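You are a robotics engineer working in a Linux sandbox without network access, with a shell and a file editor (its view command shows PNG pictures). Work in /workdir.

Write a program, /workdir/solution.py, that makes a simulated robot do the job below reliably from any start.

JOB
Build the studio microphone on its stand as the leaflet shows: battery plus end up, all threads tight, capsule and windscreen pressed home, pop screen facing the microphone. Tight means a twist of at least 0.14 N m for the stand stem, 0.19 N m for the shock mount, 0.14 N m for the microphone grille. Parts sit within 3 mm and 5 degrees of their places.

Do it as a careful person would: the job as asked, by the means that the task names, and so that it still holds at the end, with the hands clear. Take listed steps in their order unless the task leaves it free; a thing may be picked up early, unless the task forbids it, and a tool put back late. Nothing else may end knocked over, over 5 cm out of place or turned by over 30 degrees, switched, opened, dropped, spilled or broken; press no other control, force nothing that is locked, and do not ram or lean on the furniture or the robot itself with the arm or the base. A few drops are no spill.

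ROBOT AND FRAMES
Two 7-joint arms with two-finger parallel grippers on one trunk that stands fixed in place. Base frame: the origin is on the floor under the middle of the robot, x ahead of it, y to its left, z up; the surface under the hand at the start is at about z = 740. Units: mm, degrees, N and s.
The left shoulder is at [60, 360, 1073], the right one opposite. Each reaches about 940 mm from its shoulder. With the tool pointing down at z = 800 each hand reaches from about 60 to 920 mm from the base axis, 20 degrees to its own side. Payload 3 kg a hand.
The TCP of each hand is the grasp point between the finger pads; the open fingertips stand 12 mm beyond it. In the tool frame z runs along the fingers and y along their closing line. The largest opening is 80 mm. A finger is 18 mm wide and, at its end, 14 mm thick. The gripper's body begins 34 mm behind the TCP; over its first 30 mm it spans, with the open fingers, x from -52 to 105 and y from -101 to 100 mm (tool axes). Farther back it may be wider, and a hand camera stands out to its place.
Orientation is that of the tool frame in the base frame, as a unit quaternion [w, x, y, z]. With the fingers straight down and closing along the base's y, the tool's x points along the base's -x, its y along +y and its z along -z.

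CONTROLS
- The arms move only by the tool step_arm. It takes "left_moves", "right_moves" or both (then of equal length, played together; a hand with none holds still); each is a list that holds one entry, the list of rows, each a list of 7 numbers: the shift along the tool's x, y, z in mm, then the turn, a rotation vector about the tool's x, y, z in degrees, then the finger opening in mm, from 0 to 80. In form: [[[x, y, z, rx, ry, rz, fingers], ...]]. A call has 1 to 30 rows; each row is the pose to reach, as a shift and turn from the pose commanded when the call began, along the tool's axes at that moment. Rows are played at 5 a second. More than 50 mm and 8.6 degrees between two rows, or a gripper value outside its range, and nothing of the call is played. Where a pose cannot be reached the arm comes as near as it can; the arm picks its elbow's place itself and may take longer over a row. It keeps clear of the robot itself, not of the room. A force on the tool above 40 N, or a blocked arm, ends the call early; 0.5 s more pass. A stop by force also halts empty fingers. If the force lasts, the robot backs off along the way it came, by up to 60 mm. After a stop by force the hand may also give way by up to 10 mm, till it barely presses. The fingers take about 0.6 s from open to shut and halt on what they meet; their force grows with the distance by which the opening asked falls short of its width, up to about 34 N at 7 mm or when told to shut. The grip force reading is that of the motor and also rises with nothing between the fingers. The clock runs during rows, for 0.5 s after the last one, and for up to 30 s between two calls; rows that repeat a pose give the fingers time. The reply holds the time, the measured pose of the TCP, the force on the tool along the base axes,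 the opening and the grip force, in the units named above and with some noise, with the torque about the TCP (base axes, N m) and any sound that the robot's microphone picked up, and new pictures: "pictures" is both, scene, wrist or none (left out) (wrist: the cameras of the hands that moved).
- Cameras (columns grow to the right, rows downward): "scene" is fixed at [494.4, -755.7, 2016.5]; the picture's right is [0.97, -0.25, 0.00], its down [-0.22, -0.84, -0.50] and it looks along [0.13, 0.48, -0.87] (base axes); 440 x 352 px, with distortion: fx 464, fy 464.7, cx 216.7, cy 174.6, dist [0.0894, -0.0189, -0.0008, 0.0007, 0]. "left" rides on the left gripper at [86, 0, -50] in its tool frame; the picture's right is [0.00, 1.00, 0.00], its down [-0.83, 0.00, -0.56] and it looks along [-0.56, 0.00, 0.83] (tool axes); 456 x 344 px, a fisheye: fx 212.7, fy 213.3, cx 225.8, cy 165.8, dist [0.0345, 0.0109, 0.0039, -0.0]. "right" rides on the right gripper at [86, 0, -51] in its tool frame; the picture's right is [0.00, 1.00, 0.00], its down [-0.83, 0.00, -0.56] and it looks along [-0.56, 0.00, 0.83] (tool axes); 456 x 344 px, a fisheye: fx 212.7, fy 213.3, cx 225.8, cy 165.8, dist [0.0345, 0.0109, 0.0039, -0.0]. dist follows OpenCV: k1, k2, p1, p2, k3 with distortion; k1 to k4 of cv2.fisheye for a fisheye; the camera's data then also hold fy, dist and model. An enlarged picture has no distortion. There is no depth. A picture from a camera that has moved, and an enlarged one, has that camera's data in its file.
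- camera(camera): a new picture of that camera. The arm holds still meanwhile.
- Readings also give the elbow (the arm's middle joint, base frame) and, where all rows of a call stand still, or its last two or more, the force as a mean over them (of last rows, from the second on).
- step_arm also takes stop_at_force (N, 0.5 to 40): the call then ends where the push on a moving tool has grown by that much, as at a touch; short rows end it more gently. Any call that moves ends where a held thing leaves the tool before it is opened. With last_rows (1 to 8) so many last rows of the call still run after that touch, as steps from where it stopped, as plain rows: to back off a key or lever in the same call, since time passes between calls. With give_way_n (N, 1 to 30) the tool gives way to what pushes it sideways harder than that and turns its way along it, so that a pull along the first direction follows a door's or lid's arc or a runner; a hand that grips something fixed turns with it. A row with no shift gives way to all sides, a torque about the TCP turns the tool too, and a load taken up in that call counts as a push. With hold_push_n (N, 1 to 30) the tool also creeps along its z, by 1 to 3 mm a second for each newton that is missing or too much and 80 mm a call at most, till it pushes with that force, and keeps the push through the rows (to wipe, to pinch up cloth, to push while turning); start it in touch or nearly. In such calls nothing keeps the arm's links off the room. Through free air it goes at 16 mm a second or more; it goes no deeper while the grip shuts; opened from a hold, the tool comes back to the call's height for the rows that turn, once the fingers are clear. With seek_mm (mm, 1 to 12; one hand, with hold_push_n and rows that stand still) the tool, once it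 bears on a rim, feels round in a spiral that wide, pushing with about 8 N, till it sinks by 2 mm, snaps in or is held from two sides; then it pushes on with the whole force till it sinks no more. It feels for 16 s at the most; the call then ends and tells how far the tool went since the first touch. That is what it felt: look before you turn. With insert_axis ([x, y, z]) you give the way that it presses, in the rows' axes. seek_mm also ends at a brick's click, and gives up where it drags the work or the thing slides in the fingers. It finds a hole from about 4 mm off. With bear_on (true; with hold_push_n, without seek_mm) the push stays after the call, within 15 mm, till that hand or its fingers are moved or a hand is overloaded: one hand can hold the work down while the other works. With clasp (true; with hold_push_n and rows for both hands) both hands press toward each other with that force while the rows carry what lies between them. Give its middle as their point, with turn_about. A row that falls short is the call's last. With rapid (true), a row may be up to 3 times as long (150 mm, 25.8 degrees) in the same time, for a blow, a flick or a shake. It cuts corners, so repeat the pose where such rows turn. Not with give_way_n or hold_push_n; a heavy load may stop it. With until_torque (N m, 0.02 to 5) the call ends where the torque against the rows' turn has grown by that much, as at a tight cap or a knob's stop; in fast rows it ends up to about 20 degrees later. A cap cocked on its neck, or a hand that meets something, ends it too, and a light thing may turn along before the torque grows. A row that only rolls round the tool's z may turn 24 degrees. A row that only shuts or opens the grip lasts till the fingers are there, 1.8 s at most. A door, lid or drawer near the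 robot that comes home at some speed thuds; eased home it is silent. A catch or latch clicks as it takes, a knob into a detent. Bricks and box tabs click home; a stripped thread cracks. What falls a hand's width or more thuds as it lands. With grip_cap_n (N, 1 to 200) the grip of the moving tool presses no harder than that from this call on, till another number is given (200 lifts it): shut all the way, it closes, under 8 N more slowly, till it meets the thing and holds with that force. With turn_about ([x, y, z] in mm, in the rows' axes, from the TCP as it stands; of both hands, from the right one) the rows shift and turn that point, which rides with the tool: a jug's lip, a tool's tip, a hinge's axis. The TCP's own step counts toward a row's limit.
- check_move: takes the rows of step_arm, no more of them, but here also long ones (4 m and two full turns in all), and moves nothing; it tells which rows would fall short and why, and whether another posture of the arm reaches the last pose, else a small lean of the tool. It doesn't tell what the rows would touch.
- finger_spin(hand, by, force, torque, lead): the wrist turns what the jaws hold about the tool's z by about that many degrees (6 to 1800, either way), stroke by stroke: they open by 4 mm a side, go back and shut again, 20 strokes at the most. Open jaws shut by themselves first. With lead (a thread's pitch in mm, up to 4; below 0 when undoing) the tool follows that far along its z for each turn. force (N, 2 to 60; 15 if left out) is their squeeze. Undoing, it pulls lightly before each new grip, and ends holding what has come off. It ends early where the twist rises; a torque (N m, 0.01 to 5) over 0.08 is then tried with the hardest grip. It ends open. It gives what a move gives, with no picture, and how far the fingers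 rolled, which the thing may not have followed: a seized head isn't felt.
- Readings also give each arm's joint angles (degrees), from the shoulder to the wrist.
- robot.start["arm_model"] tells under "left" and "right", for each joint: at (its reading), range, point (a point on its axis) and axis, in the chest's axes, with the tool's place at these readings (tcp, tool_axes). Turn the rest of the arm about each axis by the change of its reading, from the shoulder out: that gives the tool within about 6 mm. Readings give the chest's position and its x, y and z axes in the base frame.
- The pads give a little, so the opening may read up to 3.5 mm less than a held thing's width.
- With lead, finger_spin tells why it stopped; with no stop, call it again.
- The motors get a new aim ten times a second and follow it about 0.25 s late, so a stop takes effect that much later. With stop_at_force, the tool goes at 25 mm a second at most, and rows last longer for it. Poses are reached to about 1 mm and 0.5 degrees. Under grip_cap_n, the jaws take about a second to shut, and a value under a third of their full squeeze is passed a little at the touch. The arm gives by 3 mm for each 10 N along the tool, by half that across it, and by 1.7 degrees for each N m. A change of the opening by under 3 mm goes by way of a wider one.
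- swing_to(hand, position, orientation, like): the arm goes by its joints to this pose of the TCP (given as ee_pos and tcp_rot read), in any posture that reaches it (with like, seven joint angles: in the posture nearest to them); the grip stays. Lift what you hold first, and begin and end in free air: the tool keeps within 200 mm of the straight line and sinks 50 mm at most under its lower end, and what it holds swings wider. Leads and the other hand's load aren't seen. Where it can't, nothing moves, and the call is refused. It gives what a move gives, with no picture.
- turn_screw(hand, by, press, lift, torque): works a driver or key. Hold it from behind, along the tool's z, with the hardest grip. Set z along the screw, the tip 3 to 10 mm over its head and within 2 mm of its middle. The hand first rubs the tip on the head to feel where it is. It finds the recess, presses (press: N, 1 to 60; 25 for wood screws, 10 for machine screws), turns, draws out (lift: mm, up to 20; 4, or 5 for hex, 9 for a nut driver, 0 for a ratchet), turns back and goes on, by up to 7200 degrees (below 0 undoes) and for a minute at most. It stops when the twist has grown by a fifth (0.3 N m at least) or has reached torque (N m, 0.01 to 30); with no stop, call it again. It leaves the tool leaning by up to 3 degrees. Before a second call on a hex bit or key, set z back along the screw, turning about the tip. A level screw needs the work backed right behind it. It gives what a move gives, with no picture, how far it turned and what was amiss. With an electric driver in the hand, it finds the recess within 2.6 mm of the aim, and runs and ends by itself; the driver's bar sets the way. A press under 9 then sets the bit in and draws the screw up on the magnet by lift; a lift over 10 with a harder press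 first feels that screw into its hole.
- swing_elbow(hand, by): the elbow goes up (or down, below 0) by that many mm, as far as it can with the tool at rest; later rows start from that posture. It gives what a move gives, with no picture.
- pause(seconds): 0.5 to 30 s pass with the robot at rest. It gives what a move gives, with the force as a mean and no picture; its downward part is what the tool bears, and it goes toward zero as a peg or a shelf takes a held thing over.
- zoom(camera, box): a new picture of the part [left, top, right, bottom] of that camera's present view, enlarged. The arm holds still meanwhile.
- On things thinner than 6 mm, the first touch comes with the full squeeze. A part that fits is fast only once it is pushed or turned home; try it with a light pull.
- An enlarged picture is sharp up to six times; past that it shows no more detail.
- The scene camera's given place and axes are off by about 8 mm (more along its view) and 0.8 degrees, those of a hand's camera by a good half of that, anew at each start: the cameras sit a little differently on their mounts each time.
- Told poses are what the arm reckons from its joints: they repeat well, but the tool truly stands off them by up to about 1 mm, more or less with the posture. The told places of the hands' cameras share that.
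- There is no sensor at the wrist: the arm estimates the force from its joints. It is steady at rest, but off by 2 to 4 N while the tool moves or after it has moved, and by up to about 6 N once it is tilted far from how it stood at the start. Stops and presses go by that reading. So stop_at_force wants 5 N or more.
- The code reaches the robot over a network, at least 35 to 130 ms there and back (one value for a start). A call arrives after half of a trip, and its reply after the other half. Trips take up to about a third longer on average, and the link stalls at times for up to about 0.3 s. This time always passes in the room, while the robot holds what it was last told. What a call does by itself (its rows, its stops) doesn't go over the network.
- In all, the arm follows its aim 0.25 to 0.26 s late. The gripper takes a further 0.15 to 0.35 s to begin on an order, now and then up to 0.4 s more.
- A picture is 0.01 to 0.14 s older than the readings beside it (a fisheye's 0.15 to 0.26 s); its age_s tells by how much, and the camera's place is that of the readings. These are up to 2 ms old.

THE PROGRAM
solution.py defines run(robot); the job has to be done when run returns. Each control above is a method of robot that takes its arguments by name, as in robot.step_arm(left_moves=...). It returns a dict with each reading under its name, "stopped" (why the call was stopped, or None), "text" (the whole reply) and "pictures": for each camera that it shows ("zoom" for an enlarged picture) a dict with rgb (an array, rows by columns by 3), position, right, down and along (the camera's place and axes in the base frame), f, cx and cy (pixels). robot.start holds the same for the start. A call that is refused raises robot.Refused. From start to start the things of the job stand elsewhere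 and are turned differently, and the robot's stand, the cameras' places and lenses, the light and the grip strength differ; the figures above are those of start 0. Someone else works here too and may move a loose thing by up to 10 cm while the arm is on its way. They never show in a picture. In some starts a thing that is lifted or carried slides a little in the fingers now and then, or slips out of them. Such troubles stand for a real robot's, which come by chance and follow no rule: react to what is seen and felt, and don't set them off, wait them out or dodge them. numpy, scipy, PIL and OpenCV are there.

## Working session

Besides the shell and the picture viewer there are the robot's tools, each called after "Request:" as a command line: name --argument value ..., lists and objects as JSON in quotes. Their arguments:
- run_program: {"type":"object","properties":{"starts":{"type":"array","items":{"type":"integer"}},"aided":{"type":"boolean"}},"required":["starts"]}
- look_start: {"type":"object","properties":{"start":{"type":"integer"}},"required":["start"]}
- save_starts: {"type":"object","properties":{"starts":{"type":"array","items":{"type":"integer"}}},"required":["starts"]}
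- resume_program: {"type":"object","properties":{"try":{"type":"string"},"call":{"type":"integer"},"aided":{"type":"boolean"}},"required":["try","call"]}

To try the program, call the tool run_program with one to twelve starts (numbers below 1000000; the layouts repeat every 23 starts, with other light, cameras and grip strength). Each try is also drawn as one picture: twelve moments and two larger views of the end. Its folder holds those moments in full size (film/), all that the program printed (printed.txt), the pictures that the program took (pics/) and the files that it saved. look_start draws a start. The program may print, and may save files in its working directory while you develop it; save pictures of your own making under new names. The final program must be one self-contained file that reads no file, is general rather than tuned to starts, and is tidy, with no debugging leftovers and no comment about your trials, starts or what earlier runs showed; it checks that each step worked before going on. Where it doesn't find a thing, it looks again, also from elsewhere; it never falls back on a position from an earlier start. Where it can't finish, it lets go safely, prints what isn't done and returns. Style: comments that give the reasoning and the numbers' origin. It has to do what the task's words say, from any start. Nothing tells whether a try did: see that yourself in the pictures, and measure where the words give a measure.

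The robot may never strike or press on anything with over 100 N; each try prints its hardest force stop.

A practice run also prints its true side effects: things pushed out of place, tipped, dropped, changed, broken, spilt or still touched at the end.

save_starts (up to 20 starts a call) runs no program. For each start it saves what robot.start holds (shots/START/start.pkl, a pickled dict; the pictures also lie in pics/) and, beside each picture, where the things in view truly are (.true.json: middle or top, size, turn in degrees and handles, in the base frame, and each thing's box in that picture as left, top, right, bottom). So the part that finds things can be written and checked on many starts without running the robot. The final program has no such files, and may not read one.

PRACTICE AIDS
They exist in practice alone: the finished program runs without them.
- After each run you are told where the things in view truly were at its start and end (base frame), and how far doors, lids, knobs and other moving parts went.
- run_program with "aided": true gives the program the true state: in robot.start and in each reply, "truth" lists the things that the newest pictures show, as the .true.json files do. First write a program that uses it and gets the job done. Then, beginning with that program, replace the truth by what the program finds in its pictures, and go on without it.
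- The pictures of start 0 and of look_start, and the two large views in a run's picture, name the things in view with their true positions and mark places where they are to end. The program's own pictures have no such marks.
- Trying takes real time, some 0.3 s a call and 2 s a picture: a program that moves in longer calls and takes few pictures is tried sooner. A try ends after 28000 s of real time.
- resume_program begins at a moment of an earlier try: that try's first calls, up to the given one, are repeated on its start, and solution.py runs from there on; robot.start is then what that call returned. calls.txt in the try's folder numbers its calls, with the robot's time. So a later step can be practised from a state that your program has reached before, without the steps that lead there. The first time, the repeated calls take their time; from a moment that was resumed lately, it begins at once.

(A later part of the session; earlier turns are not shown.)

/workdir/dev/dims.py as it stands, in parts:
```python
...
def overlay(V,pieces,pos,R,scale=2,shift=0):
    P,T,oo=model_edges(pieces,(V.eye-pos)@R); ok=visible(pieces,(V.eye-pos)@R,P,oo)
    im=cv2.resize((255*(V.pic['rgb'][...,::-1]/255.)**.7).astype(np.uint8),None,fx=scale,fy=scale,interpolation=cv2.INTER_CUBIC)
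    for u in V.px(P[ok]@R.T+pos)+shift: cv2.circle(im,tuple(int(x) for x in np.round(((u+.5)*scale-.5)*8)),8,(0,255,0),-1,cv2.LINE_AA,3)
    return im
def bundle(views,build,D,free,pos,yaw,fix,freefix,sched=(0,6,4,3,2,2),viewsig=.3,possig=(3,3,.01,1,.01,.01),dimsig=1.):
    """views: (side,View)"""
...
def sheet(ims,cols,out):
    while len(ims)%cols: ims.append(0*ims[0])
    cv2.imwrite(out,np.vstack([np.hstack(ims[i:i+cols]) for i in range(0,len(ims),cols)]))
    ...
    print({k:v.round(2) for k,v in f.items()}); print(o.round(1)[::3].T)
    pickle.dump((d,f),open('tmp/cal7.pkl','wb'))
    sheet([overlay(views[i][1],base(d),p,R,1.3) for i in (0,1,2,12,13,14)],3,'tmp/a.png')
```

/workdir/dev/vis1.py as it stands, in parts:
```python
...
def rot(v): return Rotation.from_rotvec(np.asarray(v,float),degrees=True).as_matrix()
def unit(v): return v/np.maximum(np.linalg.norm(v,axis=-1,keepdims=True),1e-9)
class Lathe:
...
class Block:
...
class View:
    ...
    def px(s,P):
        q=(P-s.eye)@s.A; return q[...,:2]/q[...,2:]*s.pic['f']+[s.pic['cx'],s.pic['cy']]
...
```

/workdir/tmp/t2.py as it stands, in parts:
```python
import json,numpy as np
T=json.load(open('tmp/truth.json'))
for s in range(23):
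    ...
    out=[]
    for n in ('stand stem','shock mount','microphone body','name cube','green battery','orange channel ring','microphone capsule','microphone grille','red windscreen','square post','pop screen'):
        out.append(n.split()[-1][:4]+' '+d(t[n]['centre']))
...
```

View /workdir/tmp/a.png

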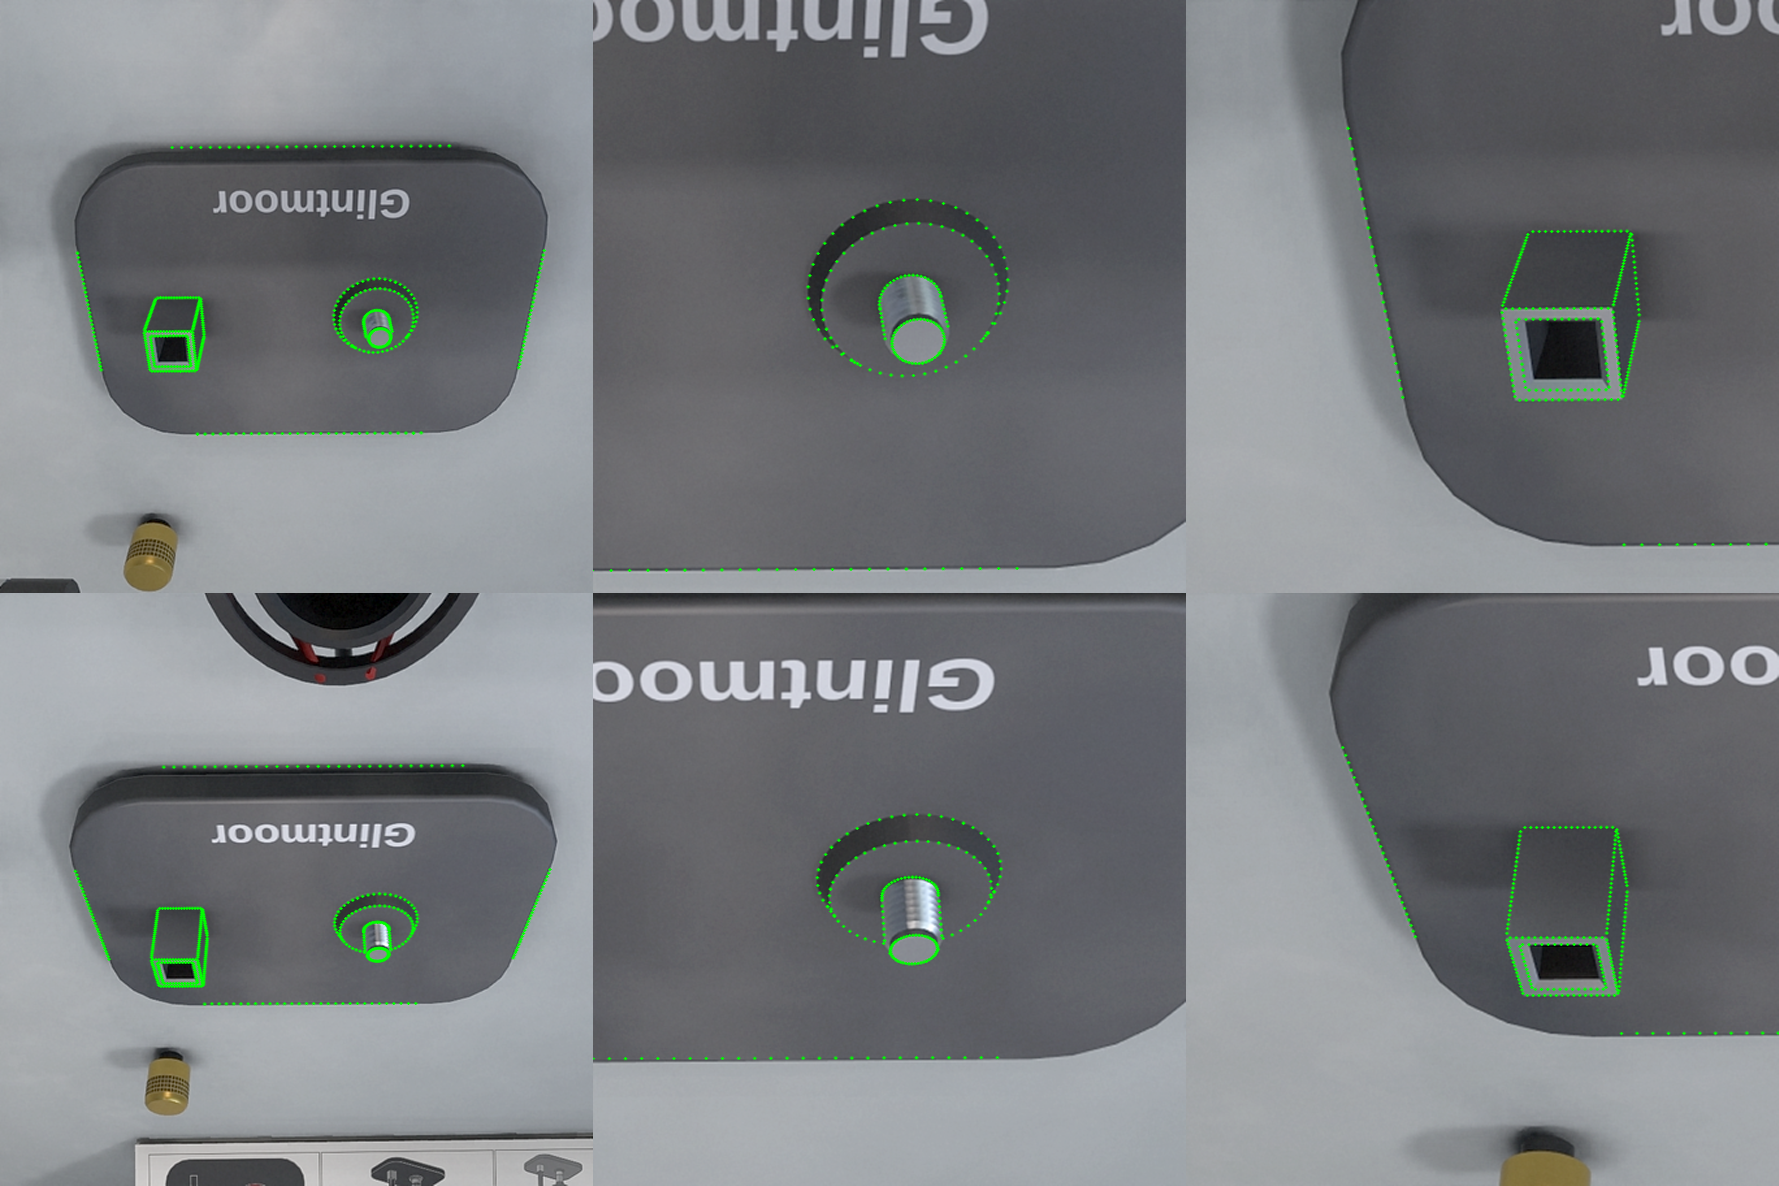

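```bash
cd /workdir; cat > dev/dims2.py <<'E'
import sys; sys.path.insert(0,'dev')
from dims import *
import json
d,f=pickle.load(open('tmp/cal7.pkl','rb'))
T=json.load(open('tmp/truth.json'))['7']
# profile ladders: side-on rectification onto the plane through the axis
ims=[]
for n in ['stand stem','shock mount','microphone grille','red windscreen','microphone body','microphone capsule','green battery','orange channel ring']:
    c=np.array(T[n]['centre']); hgt=T[n]['size'][2]; c[2]=740
    s,p=[(s,p) for m,s,p,_,_ in log if m==n][1]
    V=View(p,f[s]); e=V.eye-c; pitch=np.degrees(np.arctan2(e[2]-hgt/2,np.hypot(*e[:2]))); e[2]=0; e=unit(e); sd=np.cross([0,0,1],e)
    k=6; Z,X=np.mgrid[(hgt+14 if hgt<100 else hgt+8):(hgt+14 if hgt<100 else hgt+8)-84:-1/k,-35:35:1/k]
    m=V.px(c+X[...,None]*sd+Z[...,None]*[0,0,1]).astype(np.float32)
    im=cv2.remap((255*(p['rgb'][...,::-1]/255.)**.6).astype(np.uint8),m[...,0],m[...,1],cv2.INTER_CUBIC)[:504,:420]
    for z in range(0,130,5):
        y=int((Z[0,0]-z)*k); cv2.line(im,(0,y),(14,y),(0,255,255)); cv2.line(im,(205,y),(215,y),(0,255,255)); cv2.putText(im,str(z),(16,y+4),0,.35,(0,255,255))
    for x in range(-30,31,5): cv2.line(im,(210+x*k,0),(210+x*k,10 if x%10 else 18),(0,255,255))
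    cv2.putText(im,'pitch %.0f'%pitch,(330,495),0,.5,(0,255,255))
    ims.append(im)
sheet(ims,4,'tmp/a.png')
E
python3 dev/dims2.py
```

```text
(no output)
```

View /workdir/tmp/a.png

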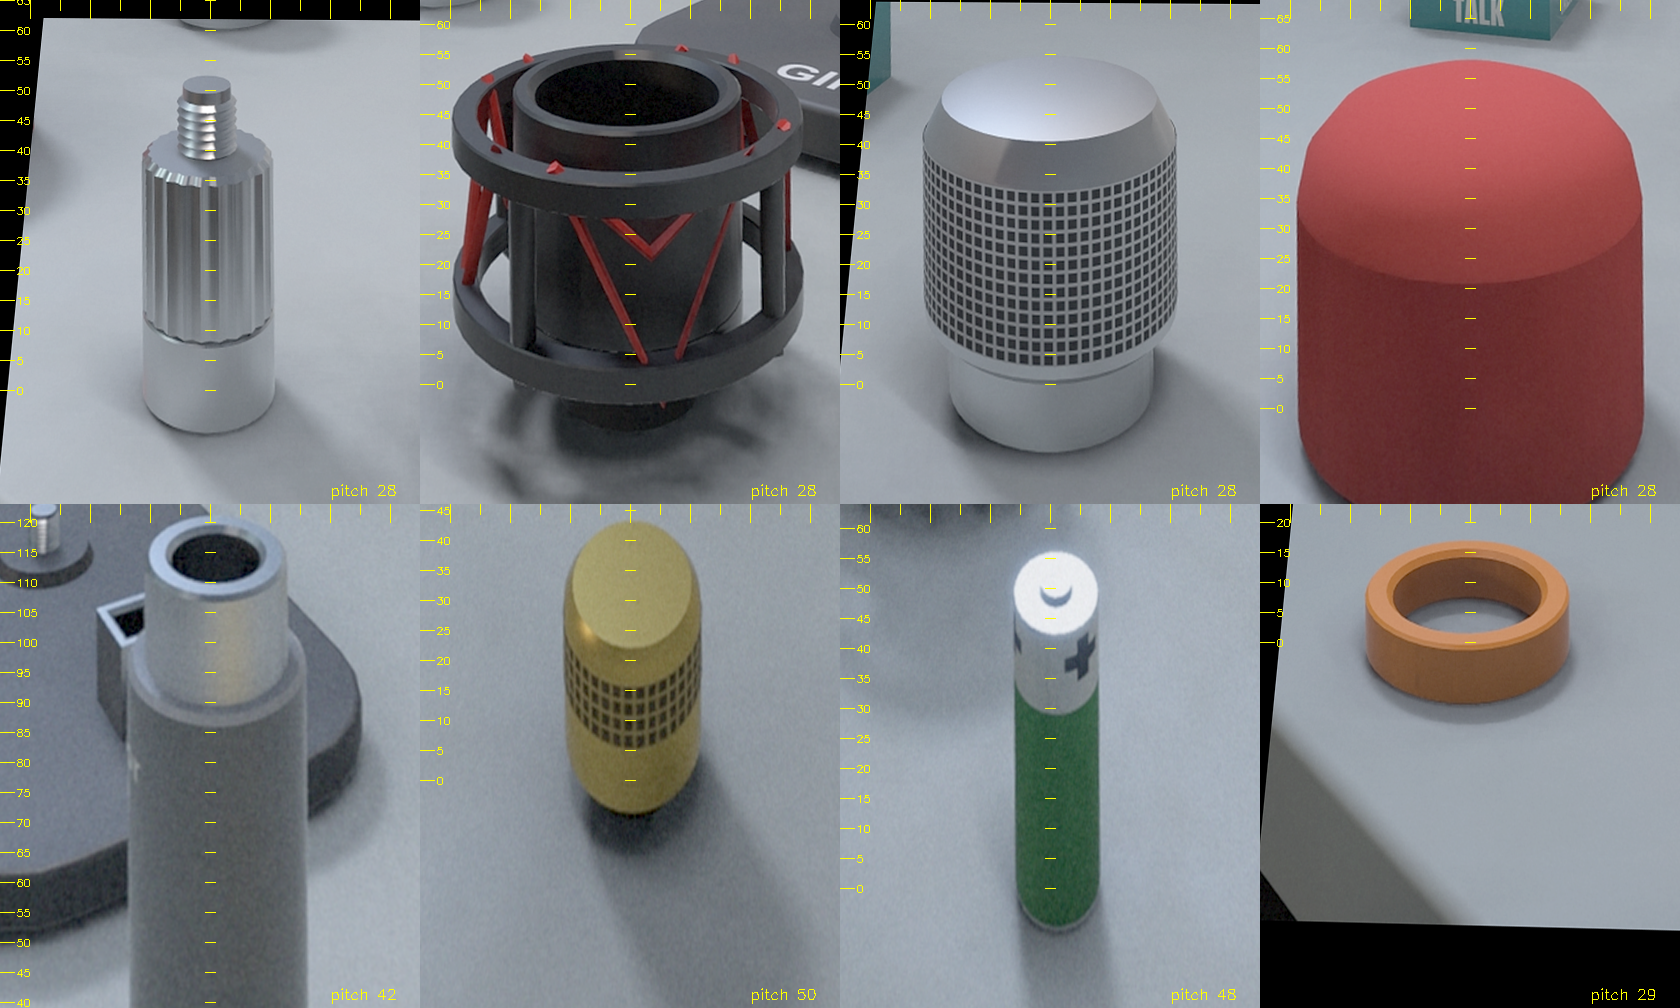

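```bash
cd /workdir; cat > dev/dims3.py <<'E'
import sys; sys.path.insert(0,'dev')
from dims import *
import json
d,f=pickle.load(open('tmp/cal7.pkl','rb'))
T=json.load(open('tmp/truth.json'))['7']
M={
'stand stem':(lambda d:[Lathe([(0,0),(d['r'],0),(d['r'],d['zg']),(d['r'],d['z1']),(d['r2'],d['z2']),(d['rs'],d['z2']),(d['rs'],48.5),(d['rt'],49),(d['rt'],d['zt']),(0,d['zt'])],quiet=(3,6,7))],dict(r=11,zg=13.5,z1=39,r2=10,z2=40,rs=4.85,rt=4,zt=50.6),['r','zg','r2','z2','rs','rt','zt']),
'shock mount':(lambda d:[Lathe([(0,0),(d['rf'],0),(d['rf'],12),(d['rc'],12),(d['rc'],d['zt']),(d['ri'],d['zt']),(d['rb'],d['zb']),(d['rb'],20),(0,20)],quiet=(2,3,7)),
   Lathe([(d['r0'],d['z0']),(d['r1'],d['z0']),(d['r1'],d['z1']),(d['r0'],d['z1'])]),Lathe([(d['r0'],d['z2']),(d['r1'],d['z2']),(d['r1'],d['z3']),(d['r0'],d['z3'])])],dict(rf=12,rc=19,zt=50,ri=17,rb=15.6,zb=48.5,r0=25,r1=29.2,z0=14,z1=19,z2=42,z3=47),None),
'microphone grille':(lambda d:[Lathe([(0,0),(d['r0'],0),(d['r0'],10),(d['r'],d['z1']),(d['r'],d['z2']),(d['rt'],d['z3']),(10,d['z3']+1.3),(0,50)],quiet=(2,6))],dict(r0=17,r=21,z1=14,z2=43,rt=18,z3=48.5),None),
'red windscreen':(lambda d:[Lathe([(0,0),(d['r'],d['z0']),(d['r'],d['z1']),(d['r2'],43),(d['r3'],50),(10,d['z4']),(0,54)],quiet=(3,4,5))],dict(r=28.6,z0=0.3,z1=34,r2=27,r3=20,z4=53.5),None),
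'microphone body':(lambda d:[Lathe([(0,0),(d['r'],d['z0']),(d['r'],d['z1']),(d['r2'],d['z2']),(d['rn'],d['z2']),(d['rn'],d['z3']),(d['rt'],115),(d['ri'],115),(d['rb'],d['zb']),(d['rb'],55),(0,55)],quiet=(9,))],dict(r=15,z0=.5,z1=96,r2=14,z2=97,rn=11.8,z3=114,rt=11,ri=8.7,rb=7.4,zb=113.5),None),
'microphone capsule':(lambda d:[Lathe([(0,0),(d['rp'],0),(d['rp'],8),(d['r'],d['z0']),(d['r'],d['z1']),(d['rt'],d['zt']),(0,d['zt'])],quiet=(2,))],dict(rp=7,r=11.3,z0=8,z1=29,rt=9.8,zt=32),None),
'green battery':(lambda d:[Lathe([(0,0),(d['r'],d['z0']),(d['r'],d['z1']),(d['r'],d['z2']),(d['rn'],d['z2']),(d['rn'],d['zt']),(0,d['zt'])],quiet=(4,))],dict(r=7,z0=.5,z1=37.5,z2=49,rn=2.5,zt=50.4),None),
'orange channel ring':(lambda d:[Lathe([(d['rb'],0),(d['r'],d['z0']),(d['r'],d['z1']),(d['rt'],9),(d['ri'],9),(d['rb'],d['zb'])])],dict(r=17,z0=.2,z1=8.3,rt=16.3,ri=13.7,rb=12.5,zb=7.8),None),
'name cube':(lambda d:[Block(d['h'],d['h'],0,d['z']),Lathe([(d['r'],d['z'])])],dict(h=25,z=30,r=16),None),
'square post':(lambda d:[Block(d['h'],d['h'],9,d['z']),Block(d['k'],d['k'],9,d['kz'])],dict(h=5,z=149,k=7.8,kz=33),None),
'pop screen':(lambda d:[Block(d['h'],d['h'],d['z0'],d['z1']),Block(5,5,9,32),Lathe([(0,-1),(d['ri'],-1),(d['ri'],-d['t']),(d['r'],-d['t']),(d['r'],d['t']),(d['ri'],d['t']),(d['ri'],1),(0,1)],at=(0,0,d['zc']),axes=rot([0,90,0]),quiet=(1,6))],dict(h=8.4,z0=31,z1=58,ri=35,r=40,t=3.5,zc=97),None),
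'microphone parts stand':(lambda d:[Block(d['hx'],d['hy'],d['z0'],d['z'])],dict(hx=80,hy=67.5,z0=1,z=9),None),
}
ims=[]
for n,(build,D,free) in M.items():
    if len(sys.argv)>1 and not any(a in n for a in sys.argv[1:]): continue
    c=np.array(T[n]['centre']); c[2]=740
    views=[(s,View(p)) for m,s,p,_,_ in log if m==n]
    print(n,c[:2],T[n]['yaw'])
    d,p,R,_,o=bundle(views,build,D,free or list(D),c,T[n]['yaw'],f,False,sched=(0,6,4,3,2,2),dimsig=.7)
    ims+=[overlay(views[i][1],build(d),p,R,.85) for i in (1,)]
sheet(ims,4,'tmp/a.png')
E
python3 dev/dims3.py
```

```text
stand stem [569. 144.] -116.0
  med|r| 0.39 inl 0.81 r=10.93(0.04) zg=13.96(0.16) r2=9.84(0.07) z2=40.14(0.17) rs=4.89(0.06) rt=3.95(0.04) zt=50.64(0.12) pos [569.75 144.18 740.  ] yaw -116.00
shock mount [593.  79.] -177.0
  med|r| 0.43 inl 0.72 rf=11.80(0.37) rc=18.91(0.05) zt=49.98(0.20) ri=16.65(0.07) rb=15.35(0.07) zb=48.52(0.20) r0=24.84(0.07) r1=28.80(0.06) z0=15.71(0.30) z1=19.05(0.36) z2=42.16(0.22) z3=46.56(0.19) pos [593.46  79.   740.  ] yaw -177.00
microphone grille [725. 269.] -131.0
  med|r| 0.37 inl 0.88 r0=16.28(0.20) r=21.04(0.04) z1=14.55(0.24) z2=42.13(0.21) rt=17.84(0.05) z3=48.26(0.20) pos [725.9  269.09 740.  ] yaw -131.00
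red windscreen [596. 264.] -70.0
  med|r| 0.29 inl 0.79 r=28.31(0.06) z0=0.57(0.34) z1=34.03(0.57) r2=27.67(0.23) r3=20.00(0.69) z4=53.50(0.70) pos [596.07 263.43 740.  ] yaw -70.00
microphone body [711. -72.] -142.0
  med|r| 0.30 inl 0.82 r=14.82(0.05) z0=0.31(0.37) z1=96.87(0.16) r2=14.84(0.09) z2=96.93(0.16) rn=11.87(0.06) z3=114.03(0.15) rt=11.14(0.09) ri=8.44(0.07) rb=7.51(0.10) zb=113.68(0.16) pos [712.52 -71.67 740.  ] yaw -142.00
microphone capsule [875.  -3.] 52.0
  med|r| 0.36 inl 0.74 rp=6.77(0.26) r=11.59(0.07) z0=8.41(0.37) z1=28.08(0.34) rt=9.91(0.06) zt=32.28(0.32) pos [875.93  -2.07 740.  ] yaw 52.00
green battery [582. -15.] 17.0
  med|r| 0.25 inl 0.86 r=7.08(0.03) z0=0.48(0.35) z1=36.35(0.30) z2=48.92(0.27) rn=2.78(0.09) zt=49.61(0.34) pos [583.43 -14.4  740.  ] yaw 17.00
orange channel ring [565. 379.] 20.0
  med|r| 0.20 inl 0.91 r=16.87(0.04) z0=0.32(0.14) z1=8.52(0.08) rt=16.36(0.05) ri=13.36(0.04) rb=12.35(0.04) zb=7.98(0.08) pos [565.15 379.24 740.  ] yaw 20.00
name cube [749. 411.] 29.0
  med|r| 0.29 inl 0.89 h=24.85(0.04) z=30.10(0.10) r=15.49(0.05) pos [749.33 410.59 740.  ] yaw 29.71
square post [ 744. -215.] -83.0
  med|r| 0.18 inl 0.90 h=4.92(0.05) z=147.84(0.22) k=8.54(0.08) kz=33.12(0.48) pos [ 745.35 -213.97  740.  ] yaw -82.39
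pop screen [ 722. -276.] -83.0
  med|r| 0.22 inl 0.87 h=8.32(0.05) z0=30.85(0.31) z1=57.64(0.58) ri=34.73(0.17) r=39.60(0.11) t=3.86(0.07) zc=96.34(0.23) pos [ 722.79 -275.46  740.  ] yaw -82.30
microphone parts stand [ 706. -214.] -83.0
  med|r| 0.35 inl 0.78 hx=79.36(0.14) hy=66.93(0.14) z0=0.65(0.48) z=7.83(0.34) pos [ 707.26 -212.77  740.  ] yaw -82.38
```

View /workdir/tmp/a.png

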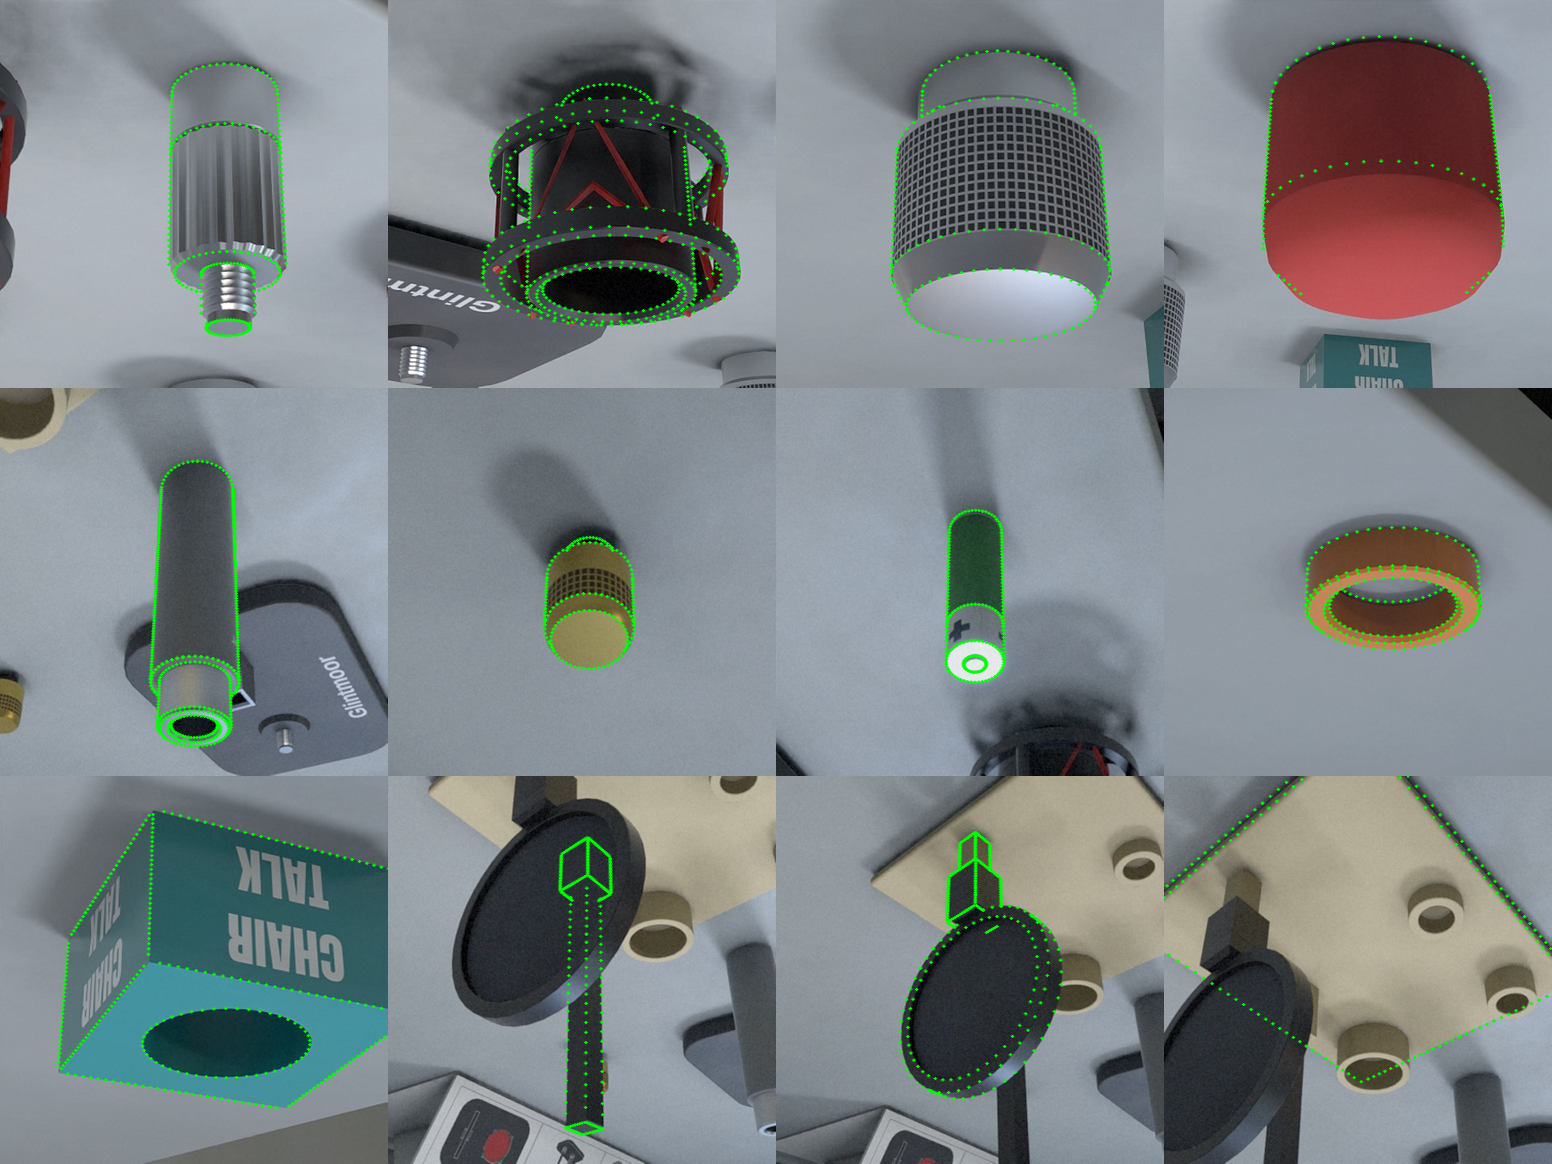

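```bash
cd /workdir
cat > dev/dims4.py <<'E'
import sys; sys.path.insert(0,'dev')
from dims import *
D=dict(sy=25,ky=-50,hx=60,hy=85,z0=1,z1=14,br0=16,bz0=16,br1=14,bz1=20,sr=4.85,sz0=30,tr=4.0,sz1=32,k=8.4,kz=40,ki=6.5)
views=[(s,View(p)) for n,s,p,_,_ in log if n in('base','stud','socket')]
_,fix=pickle.load(open('tmp/cal7.pkl','rb'))
fix={'left':np.zeros(6),'right':np.zeros(6)}
free=[k for k in D if k not in('kz','sz0','sy','ky','bz0')]
d,p,R,f,o=bundle(views,base,D,free,[740,75,740],0,fix,True,sched=(0,8,5,3,2,2),possig=(3,3,.01,.01,.01,.01))
print({k:v.round(2) for k,v in f.items()}); print(o.round(1)[::3].T)
pickle.dump((d,f),open('tmp/cal7.pkl','wb'))
E
python3 dev/dims4.py; sed -i "s/z1=34,r2=27,r3=20,z4=53.5/z1=38,r2=26,r3=20,z4=53.5/; s/(d\['r2'\],43)/(d['r2'],45)/" dev/dims3.py; python3 dev/dims3.py
```

```text
  med|r| 0.22 inl 0.93 hx=59.68(0.08) hy=84.59(0.06) z0=-0.13(0.27) z1=14.83(0.12) br0=15.96(0.03) br1=13.99(0.03) bz1=19.98(0.09) sr=4.87(0.03) tr=3.99(0.02) sz1=31.81(0.07) k=8.39(0.01) ki=6.52(0.02) pos [740.73  74.63 740.  ] yaw 0.01
{'left': array([-6.16, -1.74, -4.14,  0.22,  0.02,  0.29]), 'right': array([-3.29, -1.19, -1.18, -0.06,  0.31, -0.35])}
[[ 0.3  0.3  0.3  0.6  0.   0.4 -0.2 -0.5 -0.6 -0.  -0.3 -0.2]
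 [ 0.4  0.4  0.6  0.4 -0.   0.3 -0.3 -0.1 -0.3 -0.4 -0.4 -0.1]
 [ 0.1 -0.2 -0.1  0.4 -0.   0.1  0.1  0.1  0.2  0.3 -0.3 -0.1]]
stand stem [569. 144.] -116.0
  med|r| 0.26 inl 0.89 r=10.95(0.04) zg=13.90(0.15) r2=9.75(0.05) z2=39.67(0.13) rs=4.90(0.06) rt=3.98(0.04) zt=50.60(0.11) pos [569.63 144.   740.  ] yaw -116.00
shock mount [593.  79.] -177.0
  med|r| 0.26 inl 0.84 rf=11.84(0.35) rc=18.97(0.05) zt=49.74(0.18) ri=16.71(0.07) rb=15.41(0.06) zb=48.37(0.19) r0=24.89(0.06) r1=28.90(0.05) z0=15.83(0.24) z1=20.40(0.22) z2=42.00(0.21) z3=46.44(0.18) pos [593.36  78.8  740.  ] yaw -177.00
microphone grille [725. 269.] -131.0
  med|r| 0.25 inl 0.88 r0=16.56(0.16) r=21.08(0.04) z1=14.52(0.24) z2=41.99(0.20) rt=17.91(0.05) z3=48.29(0.19) pos [725.76 268.9  740.  ] yaw -131.00
red windscreen [596. 264.] -70.0
  med|r| 0.15 inl 0.91 r=28.38(0.05) z0=0.59(0.32) z1=37.24(0.28) r2=26.60(0.14) r3=20.00(0.69) z4=53.50(0.70) pos [595.98 263.24 740.  ] yaw -70.00
microphone body [711. -72.] -142.0
  med|r| 0.21 inl 0.88 r=14.84(0.04) z0=0.59(0.38) z1=96.86(0.16) r2=14.86(0.09) z2=96.92(0.16) rn=11.90(0.06) z3=113.99(0.14) rt=11.16(0.09) ri=8.46(0.07) rb=7.46(0.08) zb=113.75(0.14) pos [712.38 -71.99 740.  ] yaw -142.00
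microphone capsule [875.  -3.] 52.0
  med|r| 0.52 inl 0.69 rp=6.91(0.26) r=11.61(0.06) z0=8.12(0.35) z1=27.69(0.33) rt=9.94(0.06) zt=31.92(0.30) pos [875.86  -1.59 740.  ] yaw 52.00
green battery [582. -15.] 17.0
  med|r| 0.19 inl 0.91 r=7.08(0.03) z0=0.51(0.34) z1=36.19(0.29) z2=48.83(0.27) rn=2.38(0.09) zt=50.20(0.30) pos [583.37 -14.45 740.  ] yaw 17.00
orange channel ring [565. 379.] 20.0
  med|r| 0.11 inl 0.92 r=16.93(0.04) z0=0.46(0.13) z1=8.47(0.07) rt=16.42(0.05) ri=13.40(0.04) rb=12.39(0.04) zb=7.98(0.07) pos [565.07 379.05 740.  ] yaw 20.00
name cube [749. 411.] 29.0
  med|r| 0.11 inl 0.98 h=24.94(0.03) z=30.03(0.08) r=15.56(0.04) pos [749.25 410.41 740.  ] yaw 29.26
square post [ 744. -215.] -83.0
  med|r| 0.22 inl 0.89 h=4.93(0.05) z=147.72(0.22) k=8.59(0.08) kz=33.08(0.48) pos [ 745.3  -214.42  740.  ] yaw -82.99
pop screen [ 722. -276.] -83.0
  med|r| 0.19 inl 0.90 h=8.32(0.05) z0=31.00(0.30) z1=57.32(0.51) ri=34.79(0.17) r=39.63(0.10) t=3.80(0.08) zc=96.25(0.22) pos [ 722.67 -275.64  740.  ] yaw -82.71
microphone parts stand [ 706. -214.] -83.0
  med|r| 0.30 inl 0.85 hx=79.33(0.13) hy=67.03(0.14) z0=0.42(0.47) z=8.03(0.33) pos [ 707.29 -212.94  740.  ] yaw -82.78
```

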